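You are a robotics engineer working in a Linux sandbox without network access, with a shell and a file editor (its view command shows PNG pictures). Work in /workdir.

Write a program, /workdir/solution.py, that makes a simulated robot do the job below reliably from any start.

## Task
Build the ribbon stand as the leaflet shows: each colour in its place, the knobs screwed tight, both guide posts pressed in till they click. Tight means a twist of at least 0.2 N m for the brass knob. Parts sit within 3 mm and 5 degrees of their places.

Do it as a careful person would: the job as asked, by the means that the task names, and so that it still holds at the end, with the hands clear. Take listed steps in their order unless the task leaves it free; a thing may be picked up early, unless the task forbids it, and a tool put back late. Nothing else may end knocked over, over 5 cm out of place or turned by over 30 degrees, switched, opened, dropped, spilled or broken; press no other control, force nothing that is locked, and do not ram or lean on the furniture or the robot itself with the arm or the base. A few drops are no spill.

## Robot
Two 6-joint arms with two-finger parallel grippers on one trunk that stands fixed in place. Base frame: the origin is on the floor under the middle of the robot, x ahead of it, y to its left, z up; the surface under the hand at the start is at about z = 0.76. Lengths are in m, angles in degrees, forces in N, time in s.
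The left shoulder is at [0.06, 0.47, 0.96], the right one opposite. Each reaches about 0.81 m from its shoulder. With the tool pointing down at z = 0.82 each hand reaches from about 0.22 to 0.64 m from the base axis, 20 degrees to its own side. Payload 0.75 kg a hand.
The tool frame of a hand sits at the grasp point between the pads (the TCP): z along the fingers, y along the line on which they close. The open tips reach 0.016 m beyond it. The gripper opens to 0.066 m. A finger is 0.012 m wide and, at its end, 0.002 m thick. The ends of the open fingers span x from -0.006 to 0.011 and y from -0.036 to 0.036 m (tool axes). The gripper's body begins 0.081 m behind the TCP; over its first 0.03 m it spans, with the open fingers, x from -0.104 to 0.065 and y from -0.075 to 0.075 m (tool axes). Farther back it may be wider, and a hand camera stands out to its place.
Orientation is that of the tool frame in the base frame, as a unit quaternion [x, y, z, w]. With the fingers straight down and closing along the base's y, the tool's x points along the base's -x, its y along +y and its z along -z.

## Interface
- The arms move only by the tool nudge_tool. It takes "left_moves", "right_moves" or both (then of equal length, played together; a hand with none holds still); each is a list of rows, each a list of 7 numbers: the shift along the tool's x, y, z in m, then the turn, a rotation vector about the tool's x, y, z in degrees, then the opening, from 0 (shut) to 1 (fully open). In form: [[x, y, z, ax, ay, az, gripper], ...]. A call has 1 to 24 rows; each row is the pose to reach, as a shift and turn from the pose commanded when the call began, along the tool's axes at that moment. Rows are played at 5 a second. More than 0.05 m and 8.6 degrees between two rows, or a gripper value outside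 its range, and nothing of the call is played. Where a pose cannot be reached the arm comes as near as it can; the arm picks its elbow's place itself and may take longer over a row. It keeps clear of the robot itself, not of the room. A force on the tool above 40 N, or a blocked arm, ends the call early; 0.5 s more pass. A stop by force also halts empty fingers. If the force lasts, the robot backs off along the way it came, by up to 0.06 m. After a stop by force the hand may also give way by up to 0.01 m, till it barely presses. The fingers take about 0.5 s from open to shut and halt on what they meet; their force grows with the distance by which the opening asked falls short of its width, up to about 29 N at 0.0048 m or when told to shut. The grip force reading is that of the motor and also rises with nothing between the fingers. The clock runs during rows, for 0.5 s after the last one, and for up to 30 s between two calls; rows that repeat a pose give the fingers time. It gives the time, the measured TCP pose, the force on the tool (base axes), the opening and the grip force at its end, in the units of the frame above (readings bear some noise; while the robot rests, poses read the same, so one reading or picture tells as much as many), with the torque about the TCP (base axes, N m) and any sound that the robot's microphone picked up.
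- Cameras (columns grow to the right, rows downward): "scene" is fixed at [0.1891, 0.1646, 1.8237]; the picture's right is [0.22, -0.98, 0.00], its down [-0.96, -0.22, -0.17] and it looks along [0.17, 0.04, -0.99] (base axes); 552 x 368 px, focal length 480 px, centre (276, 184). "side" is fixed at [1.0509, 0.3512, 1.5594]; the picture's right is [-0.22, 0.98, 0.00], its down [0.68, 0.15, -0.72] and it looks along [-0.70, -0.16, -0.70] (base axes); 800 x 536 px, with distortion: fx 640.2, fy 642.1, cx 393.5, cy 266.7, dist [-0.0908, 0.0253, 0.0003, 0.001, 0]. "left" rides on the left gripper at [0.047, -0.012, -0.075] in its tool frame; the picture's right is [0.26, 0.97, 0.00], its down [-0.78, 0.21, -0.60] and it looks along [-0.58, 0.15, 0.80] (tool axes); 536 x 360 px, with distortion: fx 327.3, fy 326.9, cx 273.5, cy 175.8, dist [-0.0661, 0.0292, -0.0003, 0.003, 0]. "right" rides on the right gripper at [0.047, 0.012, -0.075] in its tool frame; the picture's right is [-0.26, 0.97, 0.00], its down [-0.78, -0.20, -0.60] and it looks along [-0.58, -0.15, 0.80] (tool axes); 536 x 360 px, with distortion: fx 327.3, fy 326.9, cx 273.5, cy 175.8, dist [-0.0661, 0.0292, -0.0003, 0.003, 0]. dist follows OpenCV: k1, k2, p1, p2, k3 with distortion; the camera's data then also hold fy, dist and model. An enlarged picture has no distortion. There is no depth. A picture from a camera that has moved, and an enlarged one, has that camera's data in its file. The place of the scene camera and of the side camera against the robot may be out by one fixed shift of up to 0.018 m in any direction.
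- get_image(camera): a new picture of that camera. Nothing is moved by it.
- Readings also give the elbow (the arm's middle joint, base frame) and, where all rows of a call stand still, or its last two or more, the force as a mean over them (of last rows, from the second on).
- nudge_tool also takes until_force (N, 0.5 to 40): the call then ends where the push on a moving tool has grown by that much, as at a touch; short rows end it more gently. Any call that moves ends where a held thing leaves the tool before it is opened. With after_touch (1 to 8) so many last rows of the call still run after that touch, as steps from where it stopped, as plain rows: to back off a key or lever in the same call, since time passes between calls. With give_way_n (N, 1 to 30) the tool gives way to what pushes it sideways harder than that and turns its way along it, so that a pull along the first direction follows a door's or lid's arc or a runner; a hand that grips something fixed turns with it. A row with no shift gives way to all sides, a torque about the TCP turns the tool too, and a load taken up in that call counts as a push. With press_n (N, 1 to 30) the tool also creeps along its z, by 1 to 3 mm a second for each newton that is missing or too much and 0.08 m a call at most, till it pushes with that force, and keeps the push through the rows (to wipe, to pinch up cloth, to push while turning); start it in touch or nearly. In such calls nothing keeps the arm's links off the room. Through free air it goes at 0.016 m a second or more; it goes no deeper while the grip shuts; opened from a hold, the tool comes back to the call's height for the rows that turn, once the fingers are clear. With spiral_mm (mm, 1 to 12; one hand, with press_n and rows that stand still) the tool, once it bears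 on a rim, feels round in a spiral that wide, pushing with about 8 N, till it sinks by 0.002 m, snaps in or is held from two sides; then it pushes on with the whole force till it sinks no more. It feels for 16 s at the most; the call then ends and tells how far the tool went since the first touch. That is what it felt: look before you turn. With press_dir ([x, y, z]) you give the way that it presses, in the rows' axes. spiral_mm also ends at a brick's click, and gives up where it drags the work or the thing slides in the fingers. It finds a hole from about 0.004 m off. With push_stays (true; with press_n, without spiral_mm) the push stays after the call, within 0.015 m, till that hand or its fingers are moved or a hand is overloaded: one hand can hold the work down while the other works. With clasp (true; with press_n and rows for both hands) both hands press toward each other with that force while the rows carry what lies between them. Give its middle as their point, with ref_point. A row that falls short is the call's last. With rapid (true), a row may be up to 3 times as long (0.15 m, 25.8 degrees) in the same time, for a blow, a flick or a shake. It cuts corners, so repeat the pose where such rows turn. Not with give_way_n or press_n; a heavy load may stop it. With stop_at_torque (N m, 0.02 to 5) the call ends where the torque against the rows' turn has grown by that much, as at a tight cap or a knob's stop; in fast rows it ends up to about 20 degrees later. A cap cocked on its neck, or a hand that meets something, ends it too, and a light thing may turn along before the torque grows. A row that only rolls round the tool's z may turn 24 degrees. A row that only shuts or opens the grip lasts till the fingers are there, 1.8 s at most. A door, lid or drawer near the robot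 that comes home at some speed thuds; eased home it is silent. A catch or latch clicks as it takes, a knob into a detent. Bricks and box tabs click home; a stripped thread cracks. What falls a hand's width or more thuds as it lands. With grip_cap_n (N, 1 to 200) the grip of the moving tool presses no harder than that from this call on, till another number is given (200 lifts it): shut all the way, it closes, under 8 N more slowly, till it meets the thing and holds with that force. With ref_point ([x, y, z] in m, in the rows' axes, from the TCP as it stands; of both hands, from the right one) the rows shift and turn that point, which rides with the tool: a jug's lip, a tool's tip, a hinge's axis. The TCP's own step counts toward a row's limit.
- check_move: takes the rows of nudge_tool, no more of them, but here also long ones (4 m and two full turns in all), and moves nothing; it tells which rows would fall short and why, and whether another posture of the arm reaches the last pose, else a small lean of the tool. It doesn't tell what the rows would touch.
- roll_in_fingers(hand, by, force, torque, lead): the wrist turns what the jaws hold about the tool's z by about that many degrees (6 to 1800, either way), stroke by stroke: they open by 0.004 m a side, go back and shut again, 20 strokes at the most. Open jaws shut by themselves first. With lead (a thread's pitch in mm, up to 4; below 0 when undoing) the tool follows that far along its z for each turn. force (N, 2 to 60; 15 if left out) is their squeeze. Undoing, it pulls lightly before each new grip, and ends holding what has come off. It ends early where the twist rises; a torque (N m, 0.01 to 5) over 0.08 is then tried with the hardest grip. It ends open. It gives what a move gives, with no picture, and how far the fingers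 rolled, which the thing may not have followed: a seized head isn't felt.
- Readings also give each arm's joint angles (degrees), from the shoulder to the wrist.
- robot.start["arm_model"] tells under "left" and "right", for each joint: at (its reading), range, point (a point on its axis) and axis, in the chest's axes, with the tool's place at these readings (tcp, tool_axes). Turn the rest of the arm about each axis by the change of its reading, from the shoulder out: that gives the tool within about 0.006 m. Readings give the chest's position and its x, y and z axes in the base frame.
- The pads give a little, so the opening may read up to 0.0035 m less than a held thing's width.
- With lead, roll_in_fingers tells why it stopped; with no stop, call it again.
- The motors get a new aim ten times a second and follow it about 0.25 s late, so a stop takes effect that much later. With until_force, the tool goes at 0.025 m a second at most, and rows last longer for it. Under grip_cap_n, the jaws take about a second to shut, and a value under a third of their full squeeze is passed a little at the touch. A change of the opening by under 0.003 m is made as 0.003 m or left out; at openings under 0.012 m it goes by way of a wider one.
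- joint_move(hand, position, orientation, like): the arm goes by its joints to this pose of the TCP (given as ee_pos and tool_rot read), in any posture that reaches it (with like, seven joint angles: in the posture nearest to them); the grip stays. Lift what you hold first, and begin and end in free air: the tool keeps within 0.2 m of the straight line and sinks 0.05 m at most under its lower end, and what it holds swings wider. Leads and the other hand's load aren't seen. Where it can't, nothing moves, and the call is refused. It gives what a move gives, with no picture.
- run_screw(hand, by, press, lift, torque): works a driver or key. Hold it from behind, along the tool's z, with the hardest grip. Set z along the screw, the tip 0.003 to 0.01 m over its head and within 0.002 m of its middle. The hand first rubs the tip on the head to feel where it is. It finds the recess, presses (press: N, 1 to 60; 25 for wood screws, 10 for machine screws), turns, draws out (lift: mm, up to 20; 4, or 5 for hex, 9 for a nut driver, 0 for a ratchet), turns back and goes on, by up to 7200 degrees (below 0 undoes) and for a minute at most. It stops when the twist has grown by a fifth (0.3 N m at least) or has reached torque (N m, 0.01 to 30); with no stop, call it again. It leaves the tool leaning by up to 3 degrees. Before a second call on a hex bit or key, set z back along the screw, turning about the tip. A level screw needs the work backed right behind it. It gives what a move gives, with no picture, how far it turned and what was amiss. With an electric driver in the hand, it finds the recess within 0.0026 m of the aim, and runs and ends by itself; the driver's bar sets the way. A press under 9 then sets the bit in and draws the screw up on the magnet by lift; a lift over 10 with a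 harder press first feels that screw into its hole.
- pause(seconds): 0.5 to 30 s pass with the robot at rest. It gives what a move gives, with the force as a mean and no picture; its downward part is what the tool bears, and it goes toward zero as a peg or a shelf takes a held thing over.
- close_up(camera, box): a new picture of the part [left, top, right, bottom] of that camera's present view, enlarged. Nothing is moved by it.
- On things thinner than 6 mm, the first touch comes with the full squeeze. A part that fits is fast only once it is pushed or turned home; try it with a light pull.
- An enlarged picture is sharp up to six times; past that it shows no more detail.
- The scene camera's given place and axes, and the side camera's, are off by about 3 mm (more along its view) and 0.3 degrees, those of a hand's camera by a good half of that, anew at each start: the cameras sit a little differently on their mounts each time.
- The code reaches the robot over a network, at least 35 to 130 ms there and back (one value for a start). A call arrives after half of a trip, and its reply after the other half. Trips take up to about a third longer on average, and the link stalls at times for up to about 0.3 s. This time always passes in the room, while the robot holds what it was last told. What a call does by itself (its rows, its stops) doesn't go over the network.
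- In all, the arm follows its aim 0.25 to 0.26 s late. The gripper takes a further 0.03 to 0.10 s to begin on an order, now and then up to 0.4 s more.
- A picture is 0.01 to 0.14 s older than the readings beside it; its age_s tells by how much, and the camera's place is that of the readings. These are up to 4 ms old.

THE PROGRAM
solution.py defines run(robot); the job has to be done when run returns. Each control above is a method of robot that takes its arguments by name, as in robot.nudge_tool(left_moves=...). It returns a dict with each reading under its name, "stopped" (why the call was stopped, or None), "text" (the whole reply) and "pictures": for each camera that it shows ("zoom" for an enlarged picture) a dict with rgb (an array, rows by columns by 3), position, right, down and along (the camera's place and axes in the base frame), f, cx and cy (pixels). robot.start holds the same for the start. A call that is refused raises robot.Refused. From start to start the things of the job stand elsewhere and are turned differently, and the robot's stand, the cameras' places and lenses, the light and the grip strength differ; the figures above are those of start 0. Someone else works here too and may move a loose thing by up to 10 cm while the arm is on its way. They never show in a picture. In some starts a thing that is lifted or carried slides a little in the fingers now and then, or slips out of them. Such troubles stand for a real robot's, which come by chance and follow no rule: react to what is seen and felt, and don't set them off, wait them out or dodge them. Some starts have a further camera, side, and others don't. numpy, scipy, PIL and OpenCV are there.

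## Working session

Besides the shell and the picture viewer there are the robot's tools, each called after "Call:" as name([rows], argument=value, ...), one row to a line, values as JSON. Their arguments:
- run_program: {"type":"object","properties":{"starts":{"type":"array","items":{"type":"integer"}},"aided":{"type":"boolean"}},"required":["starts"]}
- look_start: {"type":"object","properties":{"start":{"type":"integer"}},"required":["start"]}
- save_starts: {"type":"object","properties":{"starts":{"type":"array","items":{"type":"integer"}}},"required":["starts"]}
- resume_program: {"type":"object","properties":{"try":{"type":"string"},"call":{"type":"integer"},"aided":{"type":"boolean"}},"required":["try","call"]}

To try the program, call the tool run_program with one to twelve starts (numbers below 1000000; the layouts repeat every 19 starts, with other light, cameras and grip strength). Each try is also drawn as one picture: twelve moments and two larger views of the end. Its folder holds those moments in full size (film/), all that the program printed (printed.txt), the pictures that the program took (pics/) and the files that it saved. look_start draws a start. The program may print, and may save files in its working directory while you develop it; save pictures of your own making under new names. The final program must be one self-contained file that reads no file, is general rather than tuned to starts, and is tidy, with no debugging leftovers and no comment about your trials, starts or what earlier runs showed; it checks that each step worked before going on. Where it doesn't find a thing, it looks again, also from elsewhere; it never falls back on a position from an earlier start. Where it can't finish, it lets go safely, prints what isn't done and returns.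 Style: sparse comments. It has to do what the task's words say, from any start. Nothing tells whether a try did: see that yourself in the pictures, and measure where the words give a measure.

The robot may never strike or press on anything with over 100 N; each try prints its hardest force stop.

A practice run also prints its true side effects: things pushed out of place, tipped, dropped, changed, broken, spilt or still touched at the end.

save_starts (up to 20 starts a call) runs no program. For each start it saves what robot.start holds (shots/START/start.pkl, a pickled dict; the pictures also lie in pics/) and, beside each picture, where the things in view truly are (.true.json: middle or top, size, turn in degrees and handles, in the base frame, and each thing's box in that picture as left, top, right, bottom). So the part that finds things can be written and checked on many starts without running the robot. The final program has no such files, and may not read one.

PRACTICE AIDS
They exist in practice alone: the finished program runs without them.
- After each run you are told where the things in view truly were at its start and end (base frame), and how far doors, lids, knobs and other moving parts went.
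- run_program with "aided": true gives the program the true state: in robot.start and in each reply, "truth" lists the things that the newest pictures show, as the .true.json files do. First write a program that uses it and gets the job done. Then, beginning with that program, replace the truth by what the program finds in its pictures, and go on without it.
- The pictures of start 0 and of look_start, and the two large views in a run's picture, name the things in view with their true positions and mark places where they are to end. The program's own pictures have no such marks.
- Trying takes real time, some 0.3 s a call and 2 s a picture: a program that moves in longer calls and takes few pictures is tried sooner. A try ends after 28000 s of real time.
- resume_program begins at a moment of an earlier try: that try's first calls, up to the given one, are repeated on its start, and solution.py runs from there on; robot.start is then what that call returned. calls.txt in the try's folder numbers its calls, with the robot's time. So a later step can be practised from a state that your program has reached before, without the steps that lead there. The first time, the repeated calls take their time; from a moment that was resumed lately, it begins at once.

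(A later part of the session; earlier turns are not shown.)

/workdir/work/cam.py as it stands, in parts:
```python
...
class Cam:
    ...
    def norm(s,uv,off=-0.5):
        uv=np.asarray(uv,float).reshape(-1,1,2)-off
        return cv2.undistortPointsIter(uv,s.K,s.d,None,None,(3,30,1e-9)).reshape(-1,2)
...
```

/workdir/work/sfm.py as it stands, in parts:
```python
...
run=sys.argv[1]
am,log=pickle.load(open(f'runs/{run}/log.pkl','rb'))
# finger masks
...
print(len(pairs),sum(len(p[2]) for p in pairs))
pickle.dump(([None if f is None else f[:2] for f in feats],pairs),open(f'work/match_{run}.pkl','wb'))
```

```bash
cd /workdir; cat > work/ba.py <<'E'
import pickle,sys,cv2,numpy as np
sys.path.insert(0,'work')
from cam import *
import scipy.sparse as sp
from scipy.sparse.linalg import spsolve
run=sys.argv[1]
am,log=pickle.load(open(f'runs/{run}/log.pkl','rb'))
feats,pairs=pickle.load(open(f'work/match_{run}.pkl','rb'))
par={}
def find(a):
    while par.setdefault(a,a)!=a:
        par[a]=par[par[a]]; a=par[a]
    return a
for i,j,a,b in pairs:
    for x,y in zip(a,b): par[find((i,x))]=find((j,y))
tr={}
for k in list(par): tr.setdefault(find(k),[]).append(k)
tr=[t for t in tr.values() if len(t)>=3 and len({i for i,_ in t})==len(t)]
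print(len(tr))
cams=[Cam(p) for k,s,p in log]
cid=[];n=2
for k,s,p in log:
    if k.startswith('scene'): cid.append(0)
    elif k.startswith('side'): cid.append(1)
    else: cid.append(n); n+=1
R=np.zeros((n,3,3)); T=np.zeros((n,3))
for c,i in zip(cams,cid): R[i]=c.R; T[i]=c.t
R0=R.copy();T0=T.copy()
X=np.array([np.mean([feats[i][0][a] for i,a in t],0) for t in tr])
oi=np.array([i for t in tr for i,a in t]); op=np.array([k for k,t in enumerate(tr) for _ in t])
uv=np.array([feats[i][1][a] for t in tr for i,a in t])
xn=np.zeros_like(uv); f=np.zeros(len(uv))
for i,c in enumerate(cams):
    m=oi==i
    if m.any(): xn[m]=c.norm(uv[m]); f[m]=c.K[0,0]
oc=np.array(cid)[oi]
def skew(v):
    z=np.zeros(len(v)); return np.stack([np.stack([z,-v[:,2],v[:,1]],1),np.stack([v[:,2],z,-v[:,0]],1),np.stack([-v[:,1],v[:,0],z],1)],1)
for it in range(45):
    sc=max(1.0,30*0.75**it)
    D=X[op]-T[oc]; Q=np.einsum('nij,ni->nj',R[oc],D)
    r=(Q[:,:2]/Q[:,2:]-xn)*f[:,None]
    e=np.linalg.norm(r,axis=1); w=1/np.sqrt(1+(e/sc)**2)
    Jq=np.zeros((len(r),2,3)); Jq[:,0,0]=Jq[:,1,1]=1/Q[:,2]; Jq[:,:,2]=-Q[:,:2]/Q[:,2:]**2; Jq*=(f*w)[:,None,None]
    JX=Jq@R[oc].transpose(0,2,1)
    Jc=np.concatenate([-JX,JX@skew(D)],2)
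    rows=np.arange(2*len(r)).reshape(-1,2)
    A=sp.csr_matrix((Jc.ravel(),(np.repeat(rows,6,1).ravel(),(oc[:,None,None]*6+np.zeros((1,2,1),int)+np.arange(6)).ravel())),shape=(2*len(r),6*n))
    B=sp.csr_matrix((JX.ravel(),(np.repeat(rows,3,1).ravel(),(op[:,None,None]*3+np.zeros((1,2,1),int)+np.arange(3)).ravel())),shape=(2*len(r),3*len(X)))
    rw=(r*w[:,None]).ravel()
    V=np.zeros((len(X),3,3)); np.add.at(V,op,JX.transpose(0,2,1)@JX); V+=np.eye(3)*1e2
    gp=(B.T@rw).reshape(-1,3)
    dz=X[:,2]-0.76; sz=max(0.0007,0.01*0.8**it); wz=1/(sz*sz)/(1+(dz/sz)**2)**2*0.1+1e3
    V[:,2,2]+=wz; gp[:,2]+=wz*dz
    Vi=sp.block_diag(list(np.linalg.inv(V)),format='csr')
    W=A.T@B; U=(A.T@A).toarray()+np.eye(6*n)*1e1
    U[0,0]+=1e12;U[1,1]+=1e12;U[2,2]+=1e12;U[5,5]+=1e12
    S=U-(W@Vi@W.T).toarray(); g=A.T@rw-W@(Vi@gp.ravel())
    dc=-np.linalg.solve(S,g); dp=-(Vi@(gp.ravel()+W.T@dc))
    dc=dc.reshape(-1,6); T+=dc[:,:3]; R=Rot.from_rotvec(dc[:,3:]).as_matrix()@R; X+=dp.reshape(-1,3)
print('med',np.median(e),np.mean(e<1.5))
print(np.histogram(X[:,2],np.arange(0.75,0.79,0.002))[0])
out=[]
for i,(k,s,p) in enumerate(log):
    c=cid[i]; m=(oc==c)&(e<1.5)
    dr=np.degrees(Rot.from_matrix(R[c]@R0[c].T).as_rotvec())
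    out.append((k,s,{a:b for a,b in p.items() if a!='rgb'},R[c],T[c],m.sum()))
    if i in(0,6) or (k in('left','right') and len(sys.argv)>2): print(i,k,m.sum(),np.round((T[c]-T0[c])*1000,1),np.round(dr,2),s.get(k+'_joint angles'))
pickle.dump((am,out),open(f'work/ba_{run}.pkl','wb'))
E
time python3 work/ba.py 005_start13 v | head -50; python3 work/ba.py 005_start0
```

```text
6571
med 0.3250133691115281 0.9198616315941194
[515 410 324 293 621 607 256 233 195 162 171 155 119  94  84  76  78  62
  39  41]
0 scene 1048 [ 0. -0. -0.] [-0.06  3.76  0.04] None
6 sidezoom 451 [-54.6  -1.7 -49.4] [-0.13  3.18 -0.2 ] None
11 left 191 [-81.6 -12.4  -2.2] [ 2.6   5.81 -5.76] [-32.9, 12.3, 0.0, 101.6, 0.1, 66.7, 56.5]
12 left 500 [-79.2  -5.2   5.2] [ 2.87  5.21 -5.92] [-21.4, 2.2, 0.0, 113.4, -0.1, 66.1, -11.1]
13 left 299 [-74.4  -2.5  11.6] [ 3.06  4.9  -5.82] [-16.7, -17.5, 0.0, 131.5, 0.0, 67.2, -50.3]
14 left 219 [-78.   -0.9   7.5] [ 3.62  2.26 -6.16] [28.1, -8.2, 0.0, 129.6, 0.0, 44.6, 8.5]
15 left 236 [-78.4  -1.1   6.7] [ 3.66  2.22 -6.14] [28.5, -6.5, 0.0, 127.0, 0.0, 45.1, 9.0]
16 left 222 [-78.4  -0.8   7.6] [ 3.51  2.34 -6.24] [28.5, -6.5, 0.0, 128.9, 0.0, 44.5, 8.9]
17 left 263 [-78.6  -5.2  -0.3] [ 3.28  2.42 -5.45] [25.1, -6.5, 0.0, 114.5, 0.0, 72.8, 116.9]
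18 left 212 [-83.7  -6.6  -1.1] [ 3.28  1.41 -5.81] [40.0, 12.1, 0.0, 103.9, 0.0, 50.3, 134.0]
19 left 363 [-80.7  -2.9   0.4] [ 2.7   1.43 -4.48] [50.3, 36.3, 0.0, 57.6, 0.2, 87.1, 106.0]
20 left 477 [-78.4  -0.9   7.3] [ 4.78  3.58 -5.15] [3.8, -37.3, 0.0, 144.1, 0.3, 49.4, 22.4]
21 left 485 [-78.5  -1.6   7.6] [ 4.81  3.71 -5.1 ] [2.3, -36.1, 0.0, 142.7, 0.9, 49.0, 20.6]
22 left 482 [-78.5  -1.3   7.7] [ 4.82  3.63 -5.12] [3.4, -37.2, 0.0, 144.1, 0.4, 49.1, 21.9]
23 left 336 [-79.7  -3.3  -1.8] [ 3.09  1.84 -4.07] [44.5, 41.3, 0.0, 46.1, 0.0, 93.3, 80.9]
24 left 218 [-77.7  -1.8   1.6] [ 2.81  1.77 -4.5 ] [41.7, 39.1, 0.0, 53.8, 0.0, 90.0, -20.0]
25 left 409 [-77.3  -7.7   0.7] [ 3.18  5.2  -5.19] [-19.8, 18.3, 0.0, 85.8, 0.1, 78.3, -25.4]
26 left 396 [-80.9  -0.6   3. ] [ 2.3   0.81 -3.75] [59.9, 48.1, 0.0, 35.9, 0.0, 97.1, 103.6]
27 left 453 [-81.9  -0.6   4. ] [ 2.21  0.96 -3.34] [59.9, 54.5, 0.0, 24.7, 0.0, 102.0, 103.7]
28 left 379 [-80.4  -0.3   5.5] [ 2.24  1.48 -3.93] [59.9, 50.9, 0.0, 34.7, 0.0, 97.7, 103.7]
29 left 262 [-81.2  -9.4   2.8] [ 3.64  6.02 -5.98] [-29.4, 11.6, 0.0, 109.2, 0.5, 36.6, -33.3]
30 left 166 [-75.3  -5.3  -1.3] [ 3.21  2.51 -5.34] [22.9, 20.8, 0.0, 83.4, -0.1, 76.6, -72.0]
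31 left 282 [-81.2  -8.4  -3. ] [ 3.89  5.17 -5.38] [-16.0, 10.1, 0.0, 98.3, 0.1, 59.2, 15.6]
32 left 654 [-81.2  -8.2   2.5] [ 2.94  4.9  -5.94] [-16.1, -5.8, 0.0, 125.3, 0.1, 61.9, 50.2]
33 left 529 [-82.5  -6.4   2. ] [ 2.95  4.72 -6.15] [-13.7, -5.9, 0.0, 125.4, 0.0, 61.9, 52.6]
34 left 670 [-82.   -6.8   2.3] [ 2.92  4.85 -6.09] [-15.7, -5.9, 0.0, 125.4, 0.0, 62.0, 50.8]
35 left 338 [-77.1  -2.8   7.7] [ 3.22  4.25 -6.04] [-4.3, -6.1, 0.0, 125.2, -0.1, 61.7, -24.5]
36 left 139 [-71.7  -0.3  10.7] [ 2.19  1.17 -5.84] [53.1, 6.1, 0.0, 106.8, -0.1, 67.6, -25.5]
37 left 483 [-77.6  -3.7   6.7] [ 4.03  4.57 -5.71] [-8.5, -13.5, 0.0, 127.7, 0.0, 52.7, -22.5]
38 left 313 [-79.   -4.2  -0.1] [ 4.55  3.44 -5.46] [3.0, -1.7, 0.0, 114.8, -0.1, 43.3, -28.4]
39 left 320 [-79.3  -4.5   0.4] [ 4.63  3.48 -5.53] [4.6, -0.5, 0.0, 114.8, -1.0, 41.7, -26.6]
40 left 328 [-78.1  -4.7   0.7] [ 4.6   3.7  -5.57] [3.4, -0.5, 0.0, 114.7, -0.2, 42.6, -28.2]
41 left 257 [-82.   -1.2   4.3] [ 2.35  1.06 -4.82] [57.5, 35.1, 0.0, 64.5, 0.0, 81.3, 110.2]
42 left 223 [-80.5  -0.1   1.9] [ 2.64  1.48 -4.45] [46.7, 42.0, 0.0, 50.8, 0.0, 88.2, 31.0]
43 left 618 [-80.1  -4.6  -0.4] [ 4.22  3.24 -5.59] [10.1, -11.0, 0.0, 122.9, 0.1, 55.1, 54.9]
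44 left 311 [-72.3  -2.5   6. ] [ 3.02  2.44 -6.05] [27.7, 1.3, 0.0, 113.8, 0.0, 65.6, -50.0]
45 left 292 [-72.1  -2.4   6.1] [ 2.95  2.45 -6.08] [27.9, 0.7, 0.0, 114.7, 0.0, 66.2, -50.0]
46 left 308 [-72.6  -2.6   5.9] [ 3.01  2.37 -6.03] [27.9, 1.2, 0.0, 113.7, 0.0, 66.1, -50.0]
47 left 312 [-78.7 -10.5  -0.1] [ 2.68  6.03 -5.28] [-33.4, 13.1, 0.0, 92.3, 0.2, 75.4, 24.5]
48 left 536 [-80.   -5.2  -3.4] [ 3.54  3.61 -5.32] [6.9, 9.9, 0.0, 96.7, 0.0, 75.6, 45.0]
49 left 143 [-72.7  -2.9  10.8] [ 3.15  2.44 -6.14] [28.3, -8.7, 0.0, 128.2, -0.1, 62.3, -44.6]
50 left 579 [-82.7  -7.7   0.4] [ 3.76  5.01 -5.97] [-15.3, -6.2, 0.0, 125.0, 0.2, 47.1, 37.7]
51 left 569 [-82.8  -7.6  -0.4] [ 3.81  4.92 -6.03] [-13.8, -4.7, 0.0, 124.6, -0.2, 45.9, 39.8]
52 left 591 [-83.1  -7.9  -0.1] [ 3.71  4.95 -6.07] [-15.2, -4.7, 0.0, 124.6, 0.1, 46.5, 38.3]
53 left 428 [-82.1  -6.8   4.1] [ 2.68  5.34 -6.1 ] [-25.5, -1.4, 0.0, 120.6, 0.0, 61.5, 21.2]
54 left 383 [-80.6  -3.2   3. ] [ 2.83  2.02 -5.99] [37.2, 0.2, 0.0, 117.0, 0.1, 63.4, 105.3]
7216
med 0.29200329907128264 0.9371664658288862
[1532 1158  678  212  590  495  174  230  224  191  169  136  116  126
   87   72   77   46   38   36]
0 scene 609 [ 0.  0. -0.] [-0.23  0.65 -0.  ] None
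6 sidezoom 436 [ 3.4  1.9 -8.2] [-0.29  0.29  0.2 ] NoneException ignored on flushing sys.stdout:
BrokenPipeError: [Errno 32] Broken pipe

real	0m6.331s
user	0m6.339s
sys	0m0.152s
```

```bash
cd /workdir; python3 - <<'E'
s=open('work/ba.py').read()
s=s.replace("wz=1/(sz*sz)/(1+(dz/sz)**2)**2*0.1+1e3","wz=np.full(len(X),1e4 if it<15 else 1e0)")
s=s.replace("U[0,0]+=1e12;U[1,1]+=1e12;U[2,2]+=1e12;U[5,5]+=1e12","U[np.arange(6),np.arange(6)]+=1e13; U[6,6]+=1e13")
s=s.replace("out=[]","""near=(abs(X[:,2]-0.76)<0.03)&(X[:,0]>0.25)&(X[:,0]<0.6)
Y=X[near]; best=None; rng=np.random.default_rng(0)
for _ in range(3000):
    q=Y[rng.choice(len(Y),3)]; nn=np.cross(q[1]-q[0],q[2]-q[0])
    if np.linalg.norm(nn)<1e-3: continue
    nn/=np.linalg.norm(nn); inl=abs((Y-q[0])@nn)<0.0008
    if best is None or inl.sum()>best.sum(): best=inl
m0=Y[best].mean(0); nn=np.linalg.svd(Y[best]-m0,full_matrices=False)[2][2]; nn*=np.sign(nn[2])
print('plane',best.sum(),len(Y),m0,nn)
G=Rot.from_rotvec(np.cross(nn,[0,0,1])).as_matrix(); m1=np.array([m0[0],m0[1],0.76])
X=(X-m0)@G.T+m1; T=(T-m0)@G.T+m1; R=G@R
print(np.histogram(X[:,2],np.arange(0.751,0.79,0.002))[0])
out=[]""")
open('work/ba.py','w').write(s)
E
python3 work/ba.py 005_start13 v > work/o.txt; head -30 work/o.txt; tail -8 work/o.txt; python3 work/ba.py 005_start0 v >work/o.txt;  head -20 work/o.txt; tail -8 work/o.txt
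```

```text
6571
med 0.29308745058146096 0.9428942058230038
[   8   10   10   12   13   10   13   20   32   33   54  249 1569  940
  395  187  203  215  239  140]
plane 1155 2826 [0.48243557 0.40535219 0.77537178] [1.39093438e-04 2.43513933e-03 9.99997025e-01]
[  26   41   68  242 2137  603  242  195  194  245  164  123  130  129
  125  120   98   89   77]
0 scene 1058 [ -0.2  -3.3 -15.4] [ 0.14 -0.01 -0.  ] None
6 sidezoom 453 [ -0.1  -6.5 -10.1] [ 0.1   0.27 -0.19] None
11 left 191 [ -1.4 -10.    3.4] [ 2.77  2.68 -5.69] [-32.9, 12.3, 0.0, 101.6, 0.1, 66.7, 56.5]
12 left 499 [-0.9 -3.5  5.6] [ 3.21  2.04 -5.88] [-21.4, 2.2, 0.0, 113.4, -0.1, 66.1, -11.1]
13 left 299 [ 1.7 -1.2  7.3] [ 3.46  1.7  -5.77] [-16.7, -17.5, 0.0, 131.5, 0.0, 67.2, -50.3]
14 left 216 [ 0.4 -1.9  3. ] [ 4.03 -1.1  -6.09] [28.1, -8.2, 0.0, 129.6, 0.0, 44.6, 8.5]
15 left 237 [ 0.1 -1.9  2.9] [ 4.01 -1.11 -6.07] [28.5, -6.5, 0.0, 127.0, 0.0, 45.1, 9.0]
16 left 222 [ 0.3 -1.9  3.2] [ 3.95 -1.05 -6.16] [28.5, -6.5, 0.0, 128.9, 0.0, 44.5, 8.9]
17 left 263 [-2.  -7.   1.3] [ 3.62 -0.65 -5.41] [25.1, -6.5, 0.0, 114.5, 0.0, 72.8, 116.9]
18 left 213 [-5.1 -9.5  1.6] [ 3.57 -1.83 -5.81] [40.0, 12.1, 0.0, 103.9, 0.0, 50.3, 134.0]
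19 left 366 [-4.6 -6.9  1.3] [ 2.95 -2.05 -4.47] [50.3, 36.3, 0.0, 57.6, 0.2, 87.1, 106.0]
20 left 477 [-2.5 -0.2  1.8] [ 5.04  0.4  -5.12] [3.8, -37.3, 0.0, 144.1, 0.3, 49.4, 22.4]
21 left 490 [-2.4 -1.3  2.3] [ 5.15  0.56 -5.05] [2.3, -36.1, 0.0, 142.7, 0.9, 49.0, 20.6]
22 left 482 [-2.5 -0.6  2.2] [ 5.1   0.44 -5.09] [3.4, -37.2, 0.0, 144.1, 0.4, 49.1, 21.9]
23 left 339 [-4.4 -6.4  0.8] [ 3.26 -1.79 -4.04] [44.5, 41.3, 0.0, 46.1, 0.0, 93.3, 80.9]
24 left 219 [-0.4 -6.1  5.2] [ 3.37 -1.64 -4.37] [41.7, 39.1, 0.0, 53.8, 0.0, 90.0, -20.0]
25 left 408 [ 0.5 -6.1  6.6] [ 3.53  1.98 -5.1 ] [-19.8, 18.3, 0.0, 85.8, 0.1, 78.3, -25.4]
26 left 476 [-5.5 -5.6  0.6] [ 2.52 -2.55 -3.76] [59.9, 48.1, 0.0, 35.9, 0.0, 97.1, 103.6]
27 left 460 [-5.7 -5.4  0.6] [ 2.54 -2.4  -3.38] [59.9, 54.5, 0.0, 24.7, 0.0, 102.0, 103.7]
28 left 428 [-5.1 -5.6  0.4] [ 2.54 -2.35 -3.85] [59.9, 50.9, 0.0, 34.7, 0.0, 97.7, 103.7]
29 left 263 [ 0.7 -6.8  5.9] [ 4.01  2.86 -5.87] [-29.4, 11.6, 0.0, 109.2, 0.5, 36.6, -33.3]
30 left 169 [ 2.5 -7.1  6.9] [ 3.8  -0.85 -5.21] [22.9, 20.8, 0.0, 83.4, -0.1, 76.6, -72.0]
31 left 282 [-2.5 -7.1  3.2] [ 4.2   1.96 -5.33] [-16.0, 10.1, 0.0, 98.3, 0.1, 59.2, 15.6]
99 right 115 [-12.1   3.7   1. ] [-1.14 -3.64  3.8 ] [34.4, 9.2, 0.0, 111.9, 0.0, 46.2, 92.0]
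100 right 152 [-12.6   3.3  -0.7] [-1.3  -3.89  3.76] [34.4, 9.2, 0.0, 109.7, -0.1, 47.0, 92.0]
101 right 46 [-8.3 -1.   5.7] [ 0.55 -3.15  3.21] [37.9, 9.1, 0.0, 101.8, 0.1, 71.2, 128.4]
102 right 232 [-5.3  2.6 -2.6] [-0.19 -3.93  3.4 ] [50.9, 8.7, 0.0, 102.8, -0.1, 70.5, -9.6]
103 right 343 [-6.5  2.5 -0.9] [-0.75 -4.36  3.43] [47.0, -1.0, 0.0, 115.0, 0.0, 43.1, -2.5]
104 right 564 [-7.7  1.7 -4.5] [-0.51 -3.96  3.35] [47.2, 9.3, 0.0, 101.5, 0.1, 69.7, 42.4]
105 right 523 [-7.5  1.7 -4.8] [-0.52 -3.98  3.44] [46.9, 9.0, 0.0, 102.9, 0.2, 69.7, 42.2]
106 right 545 [-7.4  1.7 -4.4] [-0.53 -3.96  3.37] [47.3, 9.3, 0.0, 101.5, 0.1, 69.9, 42.7]
7216
med 0.26961715678295917 0.9529793669921058
[  16    9   15   10   12   30   30   31   45  106  750 2243  499  223
  152  147  224  161  164  165]
plane 1515 3360 [0.47469976 0.35244588 0.77298748] [0.00309687 0.00203696 0.99999313]
[  37   41   72  328 2655  537  222  161  161  231  167  156  154  128
  134  144  116  106  101]
0 scene 612 [ -3.3  -2.1 -14.3] [ 0.12 -0.18  0.  ] None
6 sidezoom 437 [-2.4 -1.  -9.8] [ 0.01 -0.04  0.19] None
11 left 206 [-4.  -2.1  0.9] [-0.5  -1.14 -2.37] [-33.0, 12.2, 0.0, 101.8, 0.3, 66.4, 56.2]
12 left 462 [-5.9 -0.6 -0.1] [-0.75 -1.02 -2.39] [-21.6, 2.1, 0.0, 113.4, 0.1, 66.2, -11.6]
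13 left 552 [-5.5 -0.7 -0.5] [-0.66 -0.95 -2.38] [-16.6, -17.7, 0.0, 131.5, -0.1, 67.2, -50.4]
14 left 606 [-5.1 -1.2  0.4] [-0.29 -0.5  -2.19] [28.2, -8.2, 0.0, 129.5, -0.1, 44.7, 8.9]
15 left 557 [-4.9 -1.1  0.1] [-0.3  -0.51 -2.19] [28.7, -6.4, 0.0, 127.0, -0.3, 45.0, 9.5]
16 left 609 [-5.2 -1.2  0.3] [-0.33 -0.48 -2.17] [28.6, -6.6, 0.0, 128.9, -0.3, 44.7, 9.3]
17 left 264 [-3.3 -4.2  1.7] [-1.28 -0.21 -2.51] [25.0, -6.6, 0.0, 114.3, 0.0, 73.0, 116.9]
18 left 144 [-2.1 -2.4  2.3] [-0.7  -0.35 -2.19] [40.0, 12.1, 0.0, 103.8, -0.1, 50.4, 134.0]
19 left 588 [-4.6 -2.6  1.5] [-1.26  0.4  -2.75] [50.3, 36.0, 0.0, 58.0, 0.0, 86.6, 106.0]
20 left 590 [-4.7 -2.5  0.2] [ 0.27 -0.7  -2.29] [3.8, -37.2, 0.0, 144.0, 0.1, 49.6, 22.2]
21 left 601 [-5.  -2.8 -0.2] [ 0.32 -0.73 -2.24] [2.4, -36.1, 0.0, 143.0, 0.7, 49.0, 20.5]
99 right 50 [-0.4 -9.1  2. ] [ 1.63  1.75 -0.75] [34.3, 9.2, 0.0, 112.2, 0.1, 45.9, 91.6]
100 right 56 [-0.2 -7.5  0.7] [ 1.16  1.68 -0.67] [34.3, 9.2, 0.0, 110.0, 0.1, 46.7, 91.7]
101 right 0 [ -0.7  -0.5 -14.4] [ 0.12 -0.18 -0.  ] [38.0, 9.1, 0.0, 101.9, 0.1, 71.2, 128.6]
102 right 182 [ 1.9 -8.   0. ] [ 0.55  2.16 -0.39] [50.8, 9.0, 0.0, 102.6, -0.1, 70.7, -10.1]
103 right 226 [ 1.8 -7.  -0.9] [ 0.35  1.75 -0.73] [46.8, -0.8, 0.0, 115.0, 0.0, 43.2, -2.7]
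104 right 295 [ 1.  -6.7  0.9] [ 0.49  2.19 -0.45] [47.2, 9.2, 0.0, 101.7, 0.1, 69.6, 42.6]
105 right 281 [ 1.2 -6.9  1. ] [ 0.58  2.19 -0.48] [46.8, 9.2, 0.0, 102.8, 0.1, 69.6, 42.1]
106 right 296 [ 0.7 -7.1  0.9] [ 0.54  2.17 -0.42] [47.2, 9.3, 0.0, 101.4, 0.1, 69.8, 42.6]
```

```bash
cd /workdir; cat > work/fitk.py <<'E'
import pickle,sys,cv2,numpy as np
sys.path.insert(0,'work')
from cam import *
from scipy.optimize import least_squares
np.set_printoptions(precision=2,suppress=True,linewidth=170)
J=[0,1,3,4,5,6]
def fk(m,q):
    R=np.eye(3); t=np.array([0,0,0.96]); fr=[]
    for k,j in enumerate(J):
        a=np.array(m['axis'][j]); a=a/np.linalg.norm(a); p=np.array(m['point'][j])
        fr.append((R@p+t,R@a))
        Rj=Rot.from_rotvec(a*np.radians(q[k]-m['at'][j])).as_matrix()
        t=t+R@(p-Rj@p); R=R@Rj
    return R@np.array(m['tool_axes']).T, R@np.array(m['tcp'])+t, fr
def grav(m,q):
    R,t,fr=fk(m,q)
    pts=[((fr[1][0]+fr[2][0])/2,0.8,1),((fr[2][0]+fr[4][0])/2,0.7,3),((fr[4][0]+t)/2,0.7,5)]
    return np.array([sum(np.cross(p-fr[k][0],[0,0,-9.81*ms])@fr[k][1] for p,ms,l in pts if l>=k) for k in range(6)])
for run in sys.argv[1:]:
  am,out=pickle.load(open(f'work/ba_{run}.pkl','rb'))
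  for h in('left','right'):
    m=am[h]; D=[o for o in out if o[0]==h and o[5]>110]
    Q=np.array([np.array(o[1][h+'_joint angles'])[J] for o in D])
    P=np.array([o[1][h+'_ee_pos'] for o in D]); Rr=Rot.from_quat([o[1][h+'_tool_rot'] for o in D]).as_matrix()
    F=[fk(m,q) for q in Q]
    print(run,h,len(D),'fk-reading',np.abs(np.array([f[1] for f in F])-P).max(0)*1000, np.degrees(np.max([Rot.from_matrix(f[0]@r.T).magnitude() for f,r in zip(F,Rr)])))
    C=[Cam(o[2]) for o in D]; G=np.array([grav(m,q) for q in Q])
    for name,use in (('off+shift',[1,1,0,0]),('+mount',[1,1,1,0]),('+grav',[1,1,1,1])):
        def res(x):
            r=[]
            for o,q,f,c,g in zip(D,Q,F,C,G):
                R1,t1,_=fk(m,q+x[:6]+use[3]*x[16:22]*g)
                dR=R1@f[0].T
                Rm=Rot.from_rotvec(np.radians(x[12:15])*use[2]).as_matrix()
                Rc=dR@c.R@Rm; tc=t1+dR@(c.t-f[1])+x[6:9]/1000+R1@x[9:12]/1000*use[2]
                Tt=(o[4]-[0.4,0.2,0.76])*(1+x[15]/100)+[0.4,0.2,0.76]
                r.append(np.r_[(Tt-tc)*1000,np.degrees(Rot.from_matrix(o[3]@Rc.T).as_rotvec())*4])
            return np.r_[np.ravel(r),x*0.02,x[9:15]*0.3]
        s=least_squares(res,np.zeros(22),loss='soft_l1')
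        r=s.fun[:len(D)*6].reshape(-1,6)
        print(' ',name,'rms mm',r[:,:3].std(0),'deg',r[:,3:].std(0)/4,'\n     off',s.x[:6],'shift',s.x[6:9],'mount',s.x[9:15],'sc',s.x[15].round(2),'g',s.x[16:])
    pickle.dump((Q,r),open(f'work/res_{run}_{h}.pkl','wb'))
E
python3 work/fitk.py 005_start13 005_start0
```

```text
005_start13 left 66 fk-reading [0.61 0.56 0.57] 0.19062134628109229
  off+shift rms mm [1.02 0.66 0.65] deg [0.17 0.18 0.05] 
     off [ 1.38  0.01  0.05 -3.94  0.72 -2.8 ] shift [ 1.67 -6.85  4.68] mount [-0.  0.  0.  0.  0.  0.] sc 0.11 g [0. 0. 0. 0. 0. 0.]
  +mount rms mm [0.39 0.35 0.6 ] deg [0.15 0.14 0.05] 
     off [ 1.3   0.13 -0.39 -3.86  0.96 -2.6 ] shift [ 1.17 -5.66  0.74] mount [ 0.68 -0.98 -3.25  0.07 -0.08  0.38] sc 0.33 g [0. 0. 0. 0. 0. 0.]
  +grav rms mm [0.38 0.35 0.59] deg [0.16 0.13 0.05] 
     off [ 1.31 -0.01 -0.58 -3.86  1.07 -2.58] shift [ 1.35 -5.78  0.02] mount [ 0.64 -0.95 -3.31  0.08 -0.1   0.39] sc 0.29 g [ 0.    0.01  0.06 -3.74 -0.16  3.16]
005_start13 right 29 fk-reading [0.65 0.55 0.64] 0.16735371504752516
  off+shift rms mm [1.68 2.29 3.18] deg [0.59 0.55 0.08] 
     off [ 0.55 -0.21  1.25 -3.35 -3.34 -1.55] shift [-11.1    3.64   4.63] mount [0. 0. 0. 0. 0. 0.] sc 0.28 g [0. 0. 0. 0. 0. 0.]
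  +mount rms mm [1.5  2.26 3.13] deg [0.59 0.45 0.08] 
     off [ 0.59 -0.14  1.12 -3.19 -3.33 -1.27] shift [-10.72   2.52   3.63] mount [ 0.26  0.35 -1.01 -0.14  0.02 -0.4 ] sc 0.31 g [0. 0. 0. 0. 0. 0.]
  +grav rms mm [1.5  2.29 3.  ] deg [0.54 0.46 0.08] 
     off [ 0.57 -0.73  0.01 -3.16 -3.12 -1.41] shift [-10.11   3.91   1.75] mount [ 0.05  0.33 -0.9  -0.1  -0.07 -0.34] sc 0.17 g [ -0.     0.05   0.42 -14.07  -0.57  -1.16]
005_start0 left 65 fk-reading [0.6  0.51 0.65] 0.20117589872656313
  off+shift rms mm [1.47 1.25 0.51] deg [0.11 0.06 0.03] 
     off [-0.31 -0.15  0.38  1.02 -0.87 -3.11] shift [-4.72 -2.68  1.03] mount [0. 0. 0. 0. 0. 0.] sc -0.13 g [0. 0. 0. 0. 0. 0.]
  +mount rms mm [0.22 0.25 0.34] deg [0.06 0.05 0.03] 
     off [-0.41  0.   -0.15  1.02 -0.55 -2.21] shift [-5.43 -0.86  0.9 ] mount [ 1.75 -1.41  0.59  0.1  -0.57  0.85] sc 0.2 g [0. 0. 0. 0. 0. 0.]
  +grav rms mm [0.22 0.25 0.34] deg [0.06 0.05 0.03] 
     off [-0.41 -0.09 -0.2   1.01 -0.48 -2.24] shift [-5.34 -0.92  0.45] mount [ 1.72 -1.44  0.61  0.1  -0.55  0.81] sc 0.18 g [-0.    0.01  0.01  0.26 -0.01 -0.43]
005_start0 right 21 fk-reading [0.55 0.56 0.6 ] 0.1956173176478377
  off+shift rms mm [4.78 1.96 1.03] deg [0.69 1.39 0.13] 
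     off [-0.59 -0.29  2.73  2.19 -1.34 -0.92] shift [ 7.06 -1.91 10.45] mount [-0.  0.  0.  0.  0.  0.] sc 0.16 g [0. 0. 0. 0. 0. 0.]
  +mount rms mm [4.3  1.92 1.1 ] deg [0.68 1.39 0.14] 
     off [-0.88 -0.44  3.11  2.39 -1.67 -1.88] shift [ 5.95  1.22 12.54] mount [-0.83 -0.8   1.8  -0.07 -0.56  0.33] sc -0.04 g [0. 0. 0. 0. 0. 0.]
  +grav rms mm [3.95 1.89 1.03] deg [0.61 1.37 0.14] 
     off [-0.99 -3.25  6.42  2.3  -0.65 -2.21] shift [7.94 4.7  4.04] mount [-0.98 -1.18  0.45  0.06 -0.74  0.56] sc 0.31 g [-0.    0.25 -0.99  9.88  0.21  0.6 ]
```

```bash
cd /workdir; cat > work/fitk2.py <<'E'
import pickle,sys,cv2,numpy as np
sys.argv,args=sys.argv[:1],sys.argv[1:]
exec(open('work/fitk.py').read())
import matplotlib
E
python3 -c "import matplotlib" ; cat > work/fitk2.py <<'E'
import pickle,sys,cv2,numpy as np
sys.argv,args=sys.argv[:1],sys.argv[1:]
exec(open('work/fitk.py').read())
run,h=args[:2]
am,out=pickle.load(open(f'work/ba_{run}.pkl','rb'))
m=am[h]; D=[o for o in out if o[0]==h and o[5]>110]
Q,r=pickle.load(open(f'work/res_{run}_{h}.pkl','rb'))
rows=[]
for o,q,e in zip(D,Q,r):
    R,t,fr=fk(m,q); c=Cam(o[2])
    Jm=np.array([np.r_[np.cross(a,c.t-p)*1000*np.pi/180,a*4] for p,a in fr]).T
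    dq=np.linalg.lstsq(np.r_[Jm,np.eye(6)*0.3],np.r_[e,np.zeros(6)],rcond=None)[0]
    rows.append((q,dq,grav(m,q),R[2],o[5],e))
for q,dq,g,zz,n,e in sorted(rows,key=lambda x:x[2][4]): print(n,np.round(q).astype(int),dq,g[3:5],zz)
E
python3 work/fitk2.py 005_start13 left | awk 'NR%2==0';python3 work/fitk2.py 005_start13 right
```

```text
270 [34 40 51  0 92 55] [ 0.07 -0.28  0.6  -0.01 -0.45  0.02] [-0.   -0.03] [ 0.03  0.04 -1.  ]
408 [-20  18  86   0  78 -25] [ 0.1  -0.07 -0.07 -0.2  -0.04  0.19] [-0.   -0.03] [ 0.04 -0.02 -1.  ]
436 [ 34   2 106   0  74 -25] [-0.11  0.12  0.08  0.18 -0.15 -0.26] [ 0.   -0.02] [ 0.03 -0.01 -1.  ]
143 [ 28  -9 128   0  62 -45] [ 0.4  -0.01 -0.02 -0.18  0.23  0.58] [ 0.   -0.02] [ 0.02 -0.02 -1.  ]
300 [ 28   1 115   0  66 -50] [ 0.04  0.12 -0.03  0.01  0.08 -0.03] [ 0.   -0.02] [ 0.02 -0.02 -1.  ]
640 [-14  -6 125   0  62  53] [ 0.36  0.03  0.12 -0.53 -0.23  0.64] [ 0.   -0.02] [ 0.01  0.02 -1.  ]
134 [ -9 -12 131   0  63 -82] [ 0.12  0.03  0.12 -0.09 -0.1   0.23] [ 0.   -0.02] [ 0.   -0.02 -1.  ]
460 [ 60  54  25   0 102 104] [-0.05 -0.09  0.23  0.22 -0.05  0.1 ] [ 0.   -0.01] [-0.01  0.02 -1.  ]
476 [ 60  48  36   0  97 104] [-0.02 -0.01  0.09  0.15 -0.08  0.04] [ 0.   -0.01] [-0.01  0.02 -1.  ]
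308 [ 28   1 114   0  66 -50] [ 0.08  0.09  0.04 -0.02 -0.02  0.02] [ 0.   -0.01] [ 0.01 -0.01 -1.  ]
320 [ 58  35  64   0  81 110] [-0.05 -0.08 -0.02  0.26  0.09 -0.06] [ 0.   -0.01] [-0.01  0.01 -1.  ]
381 [ 4 17 87  0 76  8] [-0.01  0.01  0.03 -0.05 -0.13 -0.01] [ 0.   -0.01] [ 0.01  0.   -1.  ]
169 [ 23  21  83   0  77 -72] [ 0.06 -0.01  0.12  0.02 -0.11  0.01] [ 0.   -0.01] [ 0.01 -0.01 -1.  ]
263 [34 38 52  0 91 55] [ 0.14 -0.36  0.7  -0.07 -0.5   0.1 ] [-0.   -0.01] [ 0.01  0.01 -1.  ]
312 [-33  13  92   0  75  24] [ 0.05 -0.18 -0.   -0.23 -0.12  0.1 ] [-0.   -0.01] [ 0.01  0.   -1.  ]
339 [44 41 46  0 93 81] [-0.06  0.18 -0.32  0.13  0.19 -0.06] [ 0.   -0.01] [ 0.    0.01 -1.  ]
428 [-26  -1 121   0  62  21] [ 0.06 -0.16  0.12 -0.28 -0.16  0.22] [ 0.   -0.01] [ 0.01  0.   -1.  ]
366 [57 18 94  0 69 65] [-0.12 -0.07 -0.04  0.32  0.17 -0.22] [ 0.   -0.01] [ 0.    0.01 -1.  ]
139 [ 53   6 107   0  68 -26] [-0.09  0.05  0.03  0.29  0.04 -0.24] [ 0.   -0.01] [ 0.01 -0.   -1.  ]
296 [ 47  23  79   0  65 -22] [-0.05  0.03  0.03  0.29  0.04 -0.09] [0.   0.15] [-0.2   0.08 -0.98]
617 [ 10 -11 123   0  55  55] [ 0.14  0.05  0.04 -0.26 -0.09  0.25] [-0.    0.15] [-0.13 -0.19 -0.97]
222 [ 28  -6 129   0  44   9] [-0.01  0.07 -0.03  0.09  0.11 -0.02] [0.   0.16] [-0.22 -0.04 -0.97]
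594 [-15  -5 125   0  46  38] [ 0.15 -0.05  0.08 -0.43 -0.18  0.39] [-0.    0.16] [-0.18 -0.15 -0.97]
250 [ 52   4 109   0  53  30] [-0.18  0.06 -0.1   0.39  0.15 -0.32] [-0.    0.17] [-0.21 -0.12 -0.97]
580 [-15  -6 125   0  47  38] [ 0.14 -0.07  0.02 -0.42 -0.07  0.4 ] [-0.    0.17] [-0.19 -0.15 -0.97]
237 [ 28  -6 127   0  45   9] [-0.04  0.08  0.01  0.18  0.04 -0.14] [0.   0.17] [-0.25 -0.04 -0.97]
464 [ -17  -18  141   -1   34 -102] [-0.03 -0.01 -0.05 -0.24  0.13  0.12] [0.   0.27] [ 0.09  0.38 -0.92]
327 [  3   0 115   0  43 -28] [-0.08  0.16 -0.15  0.08  0.07 -0.17] [0.   0.27] [-0.35  0.19 -0.92]
192 [ 35 -24 143   0  38  31] [-0.26  0.05  0.19  0.29 -0.2  -0.51] [0.   0.27] [-0.34 -0.2  -0.92]
469 [-15 -18 142  -2  33 -98] [ 0.08 -0.05 -0.09 -0.42  0.25  0.37] [0.01 0.28] [ 0.09  0.39 -0.92]
477 [  4 -37 144   0  49  22] [-0.3  -0.07  0.05  0.13 -0.04 -0.44] [-0.    0.28] [-0.37 -0.16 -0.91]
482 [  3 -37 144   0  49  22] [-0.1  -0.07 -0.04 -0.05  0.06 -0.13] [-0.    0.28] [-0.38 -0.16 -0.91]
490 [  2 -36 143   1  49  21] [ 0.13 -0.01 -0.11 -0.25  0.1   0.2 ] [-0.01  0.28] [-0.38 -0.16 -0.91]
233 [ 63  37  61   0  85 140] [ 0.    0.51 -0.95  0.2   1.02 -0.15] [-0.   -0.03] [-0.03 -0.03 -1.  ]
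112 [ 39  24  83   0  75 -50] [ 0.08  0.08 -0.31 -0.15  0.4   0.15] [ 0.   -0.03] [ 0.03  0.03 -1.  ]
171 [ 53  16  97   0  70 -22] [ 0.08  0.12 -0.08 -0.1   0.14  0.2 ] [-0.   -0.03] [ 0.04  0.02 -1.  ]
232 [ 51   9 103   0  70 -10] [ 0.03  0.11 -0.08 -0.03  0.08  0.12] [ 0.   -0.02] [ 0.03  0.   -1.  ]
523 [ 47   9 103   0  70  42] [ 0.06  0.08  0.16 -0.18 -0.36  0.15] [-0.   -0.02] [ 0.02 -0.02 -1.  ]
267 [ 52  14 101   0  66  32] [-0.06  0.    0.16  0.   -0.16 -0.04] [-0.   -0.01] [ 0.02 -0.01 -1.  ]
279 [30 25 80  0 76 18] [ 0.1  -0.15  0.16 -0.14 -0.28  0.18] [ 0.   -0.01] [ 0.01 -0.   -1.  ]
280 [ 47  15 100   0  67  -1] [-0.01  0.07 -0.09  0.02  0.16  0.09] [ 0.   -0.01] [ 0.01 -0.   -1.  ]
265 [ 63  37  57   0  87 140] [-0.1   0.28 -0.82  0.26  0.76 -0.08] [-0.   -0.01] [-0.01 -0.01 -1.  ]
282 [ 63  37  56   0  88 140] [-0.04  0.27 -0.83  0.25  0.78 -0.02] [-0.   -0.01] [-0.01 -0.01 -1.  ]
414 [63 40 50  0 91 96] [ 0.23 -0.61  1.4  -0.27 -0.98  0.25] [-0.   -0.01] [-0.   -0.01 -1.  ]
140 [ 46  24  78   0  78 -48] [-0.09  0.04 -0.04  0.07  0.11 -0.13] [ 0.   -0.01] [ 0.01  0.01 -1.  ]
545 [ 47   9 102   0  70  43] [ 0.03  0.05  0.11 -0.13 -0.26  0.12] [-0.   -0.01] [ 0.01 -0.01 -1.  ]
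564 [ 47   9 102   0  70  42] [ 0.04  0.03  0.16 -0.1  -0.3   0.14] [-0.   -0.01] [ 0.01 -0.   -1.  ]
206 [ 53   8 112   0  47 137] [-1.66 -1.4   0.53  2.8   0.27 -3.19] [0.   0.15] [ 0.16  0.15 -0.98]
115 [ 34   9 112   0  46  92] [ 0.02 -0.2   0.03  0.08  0.04  0.05] [0.   0.15] [ 0.01  0.22 -0.98]
191 [ 52   9 112   0  46 135] [-1.81 -1.27 -0.09  3.43  1.05 -3.8 ] [-0.    0.15] [ 0.16  0.15 -0.98]
141 [ 34  11 109   0  47  92] [-0.02 -0.33  0.65 -0.1  -0.73 -0.03] [0.   0.15] [ 0.01  0.22 -0.98]
295 [47 28 81  0 57 60] [ 0.06 -0.07  0.22 -0.19 -0.33  0.1 ] [-0.    0.16] [-0.11  0.21 -0.97]
200 [ 52   8 112   0  46 136] [-1.78 -1.5   0.36  3.27  0.59 -3.57] [-0.    0.16] [ 0.17  0.17 -0.97]
264 [ 44  38  55   0  73 111] [ 0.16 -1.11  1.86 -0.24 -1.29  0.04] [-0.    0.17] [ 0.09  0.23 -0.97]
143 [ 36  26  85   0  55 -28] [-0.1  -0.07 -0.01  0.11  0.1  -0.21] [0.   0.17] [-0.21 -0.12 -0.97]
152 [ 34   9 110   0  47  92] [ 0.06 -0.2   0.35 -0.13 -0.42  0.12] [0.   0.17] [ 0.01  0.24 -0.97]
199 [ 47  25  91   0  42 -14] [ 0.03  0.   -0.04  0.04  0.14 -0.05] [0.   0.26] [-0.37 -0.09 -0.93]
343 [ 47  -1 115   0  43  -2] [-0.01  0.09 -0.15  0.12  0.18 -0.16] [0.   0.27] [-0.39 -0.02 -0.92]
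279 [ 46 -17 129   0  45  17] [-0.04  0.15 -0.16  0.08  0.05 -0.16] [-0.    0.27] [-0.38  0.12 -0.92]
180 [ 55  21  95   0  40 122] [ 0.19  0.38 -0.36 -0.53  0.24  0.56] [0.   0.28] [ 0.21  0.34 -0.92]
198 [ 55  21  95   0  40 122] [ 0.19  0.1  -0.07 -0.43  0.1   0.45] [0.   0.28] [ 0.21  0.34 -0.91]
174 [ 56  21  95   0  39 123] [ 0.25  0.58 -0.51 -0.73  0.32  0.74] [0.   0.28] [ 0.22  0.35 -0.91]Traceback (most recent call last):
  File "<string>", line 1, in <module>
    import matplotlib
ModuleNotFoundError: No module named 'matplotlib'
```

```bash
cd /workdir; cat > work/id1.py <<'E'
import numpy as np, time, pickle
from scipy.spatial.transform import Rotation as Rot
np.set_printoptions(precision=2,suppress=True,linewidth=170)
J=[0,1,3,4,5,6]
def fk(m,q):
    R=np.eye(3); t=np.array([0,0,0.96]); fr=[]
    for k,j in enumerate(J):
        a=np.array(m['axis'][j]); a=a/np.linalg.norm(a); p=np.array(m['point'][j])
        fr.append((R@p+t,R@a))
        Rj=Rot.from_rotvec(a*np.radians(q[k]-m['at'][j])).as_matrix()
        t=t+R@(p-Rj@p); R=R@Rj
    return R@Rot.from_matrix(np.array(m['tool_axes']).T).as_matrix(), R@np.array(m['tcp'])+t, fr
def ik(m,R,p,q):
    q=np.array(q,float)
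    for _ in range(20):
        R1,p1,fr=fk(m,q)
        e=np.r_[p-p1,Rot.from_matrix(R@R1.T).as_rotvec()]
        Jm=np.array([np.r_[np.cross(a,p1-o),a] for o,a in fr]).T
        q+=np.degrees(np.linalg.solve(Jm,e))
    return q
def run(robot):
    m=robot.start['arm_model']['left']; log=[]
    R=np.diag([-1.,1,-1]); p=np.array([0.42,0.22,0.98])
    r=robot.joint_move(hand='left',position=p.tolist(),orientation=[0,1,0,0])
    q0=ik(m,R,p,np.array(r['left_joint angles'])[J]); qc=q0.copy()
    def rec(tag,r):
        q=ik(m,Rot.from_quat(r['left_tool_rot']).as_matrix(),np.array(r['left_ee_pos']),qc)
        log.append((tag,qc.copy(),q,p.copy(),r)); print(tag,qc-q0,q-qc,(np.array(r['left_ee_pos'])-p)*1000,r['left_contact_force'])
    rec('jm',r)
    for s in (0.5,0.5,2,5): rec('pause',robot.pause(seconds=s))
    def goq(q,tag,n=1):
        nonlocal R,p,qc
        rows=[]
        for k in range(1,n+1):
            R1,p1,_=fk(m,qc+(q-qc)*k/n)
            rows.append([*(R.T@(p1-p)),*np.degrees(Rot.from_matrix(R.T@R1).as_rotvec()),1])
        r=robot.nudge_tool(left_moves=rows); R,p,qc=R1,p1,q.copy(); rec(tag,r)
    for k in range(4): goq(qc,'still')
    for j in range(6):
        st=0.25 if j<3 else 0.5
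        for sg,n in((1,6),(-1,12),(1,6)):
            for k in range(n):
                q=qc.copy(); q[j]+=sg*st; goq(q,f'j{j}')
    for n in (1,3,8):
        for dz in (-0.04,-0.04,0.04,0.04):
            goq(ik(m,R,p+[0,0,dz],qc),f'dz{dz} n{n}',n)
            rec('pause',robot.pause(seconds=1))
    pickle.dump(log,open('log.pkl','wb'))
E
cp work/id1.py solution.py
```

```text
(no output)
```

Call:
run_program(starts=[13])

```text
start 13: the program ran to its end; ended at 161 s after 177 calls; force stops 0; side effects: none; picture: runs/006_start13/film.png
truly, at the start (base frame, m): ribbon stand base middle [0.472, 0.291, 0.808], turned 25.0 degrees; spacer ring middle [0.507, 0.806, 0.765], turned 127.0 degrees; wide red reel middle [0.342, 0.627, 0.782], turned 0.0 degrees; narrow white reel middle [0.559, 0.125, 0.776], turned -175.0 degrees; spacer ring middle [0.425, 0.713, 0.773], turned 33.0 degrees; wide yellow reel middle [0.363, 0.487, 0.782], turned 7.0 degrees; narrow purple reel middle [0.372, 0.106, 0.776], turned -93.0 degrees; spacer ring middle [0.486, 0.478, 0.771], turned 14.0 degrees; wide green reel middle [0.338, 0.758, 0.782], turned 37.0 degrees; narrow blue reel middle [0.452, 0.101, 0.776], turned -93.0 degrees; top bar middle [0.494, 0.625, 0.781], turned -90.0 degrees; brass knob middle [0.395, 0.038, 0.778], turned 172.0 degrees; brass knob middle [0.525, -0.053, 0.778], turned -18.0 degrees; brass knob middle [0.515, -0.004, 0.778], turned 96.0 degrees; guide post middle [0.46, -0.005, 0.776], turned -168.0 degrees; guide post middle [0.515, 0.071, 0.776], turned -136.0 degrees
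truly, at the end (base frame, m): ribbon stand base middle [0.472, 0.291, 0.808], turned 25.0 degrees; spacer ring middle [0.507, 0.806, 0.765], turned 127.0 degrees; wide red reel middle [0.342, 0.627, 0.782], turned 0.0 degrees; narrow white reel middle [0.559, 0.125, 0.776], turned -175.0 degrees; spacer ring middle [0.425, 0.713, 0.773], turned 33.0 degrees; wide yellow reel middle [0.363, 0.487, 0.782], turned 7.0 degrees; narrow purple reel middle [0.372, 0.106, 0.776], turned -93.0 degrees; spacer ring middle [0.486, 0.478, 0.771], turned 14.0 degrees; wide green reel middle [0.338, 0.758, 0.782], turned 37.0 degrees; narrow blue reel middle [0.452, 0.101, 0.776], turned -93.0 degrees; top bar middle [0.494, 0.625, 0.781], turned -90.0 degrees; brass knob middle [0.395, 0.038, 0.778], turned 172.0 degrees; brass knob middle [0.525, -0.053, 0.778], turned -18.0 degrees; brass knob middle [0.515, -0.004, 0.778], turned 96.0 degrees; guide post middle [0.46, -0.005, 0.776], turned -168.0 degrees; guide post middle [0.515, 0.071, 0.776], turned -136.0 degrees
0.5, -2.1, 3.8]
pause [  0.     4.4    9.24   0.   -13.64  -0.01] [-0.24  0.56 -0.14  0.08  0.09 -0.5 ] [ 0.8  1.4 -3.6] [0.7, -1.2, 4.6]
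dz0.04 n1 [ 0.    1.78  5.18  0.   -6.96 -0.  ] [-0.26  2.58  0.79  0.01 -0.32 -0.49] [ -2.5   4.1 -23.5] [-0.2, -1.4, -5.7]
pause [ 0.    1.78  5.18  0.   -6.96 -0.  ] [-0.25  2.46  0.66  0.01 -0.08 -0.48] [ -2.6   4.1 -22. ] [0.0, -1.1, -4.8]
dz0.04 n1 [-0.  0. -0.  0.  0. -0.] [-0.25  2.33  1.16  0.04 -0.6  -0.49] [ -1.3   3.1 -23.7] [0.2, 0.0, -5.8]
pause [-0.  0. -0.  0.  0. -0.] [-0.25  2.27  0.88  0.04 -0.26 -0.49] [ -1.2   3.  -21.8] [1.6, -0.9, -5.3]
dz-0.04 n3 [ 0.    1.78  5.18  0.   -6.96 -0.  ] [-0.24  0.5  -0.14 -0.03  0.22 -0.35] [ 0.9  1.7 -3.1] [2.9, -1.0, 4.8]
pause [ 0.    1.78  5.18  0.   -6.96 -0.  ] [-0.25  0.49  0.03 -0.03  0.05 -0.35] [ 0.7  1.9 -3.9] [1.8, -0.8, 2.6]
dz-0.04 n3 [  0.     4.4    9.24   0.   -13.64  -0.01] [-0.25  0.32 -0.28  0.01  0.37 -0.37] [ 1.   1.6 -1.1] [2.1, -0.8, 3.5]
pause [  0.     4.4    9.24   0.   -13.64  -0.01] [-0.25  0.36 -0.16  0.01  0.21 -0.37] [ 0.9  1.7 -2. ] [1.6, -0.5, 3.9]
dz0.04 n3 [ 0.    1.78  5.18  0.   -6.96 -0.  ] [-0.24  2.53  0.86  0.01 -0.34 -0.36] [ -2.8   4.1 -23.5] [-0.5, -0.1, -6.0]
pause [ 0.    1.78  5.18  0.   -6.96 -0.  ] [-0.28  2.44  0.76  0.11 -0.22 -0.43] [ -2.7   4.  -22.3] [0.1, -0.7, -5.3]
dz0.04 n3 [-0.  0. -0.  0.  0. -0.] [-0.23  2.57  0.6   0.01 -0.11 -0.35] [ -0.6   2.5 -22.6] [0.6, 0.7, -5.6]
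pause [-0.  0. -0.  0.  0. -0.] [-0.3   2.51  0.53  0.1  -0.05 -0.43] [ -0.4   2.6 -21.8] [0.6, 0.1, -5.3]
dz-0.04 n8 [ 0.    1.78  5.18  0.   -6.96 -0.  ] [-0.27  0.63 -0.    0.04  0.04 -0.4 ] [ 0.8  1.8 -4.8] [3.5, -2.2, 4.0]
pause [ 0.    1.78  5.18  0.   -6.96 -0.  ] [-0.3   0.63  0.16  0.11 -0.03 -0.44] [ 0.3  2.1 -5.6] [3.4, -0.9, 4.2]
dz-0.04 n8 [  0.     4.4    9.24   0.   -13.64  -0.01] [-0.23  0.23 -0.13  0.01  0.32 -0.35] [ 0.5  1.8 -1.1] [1.8, -1.1, 4.6]
pause [  0.     4.4    9.24   0.   -13.64  -0.01] [-0.26  0.27 -0.14  0.08  0.37 -0.4 ] [ 0.3  1.9 -1.4] [1.1, -1.3, 3.8]
dz0.04 n8 [ 0.    1.78  5.18  0.   -6.96 -0.  ] [-0.26  2.52  0.84  0.08 -0.22 -0.4 ] [ -3.1   4.2 -23.3] [-0.6, 1.0, -6.5]
pause [ 0.    1.78  5.18  0.   -6.96 -0.  ] [-0.26  2.46  0.73  0.11 -0.2  -0.41] [ -2.7   3.8 -22.3] [1.7, -0.6, -5.0]
dz0.04 n8 [-0.  0. -0.  0.  0. -0.] [-0.18  2.59  0.74  0.08 -0.18 -0.19] [ -1.3   2.2 -23.5] [1.7, 1.9, -6.0]
pause [-0.  0. -0.  0.  0. -0.] [-0.22  2.43  0.66  0.11 -0.11 -0.24] [ -1.1   2.3 -21.9] [-0.2, 0.5, -6.1]
```

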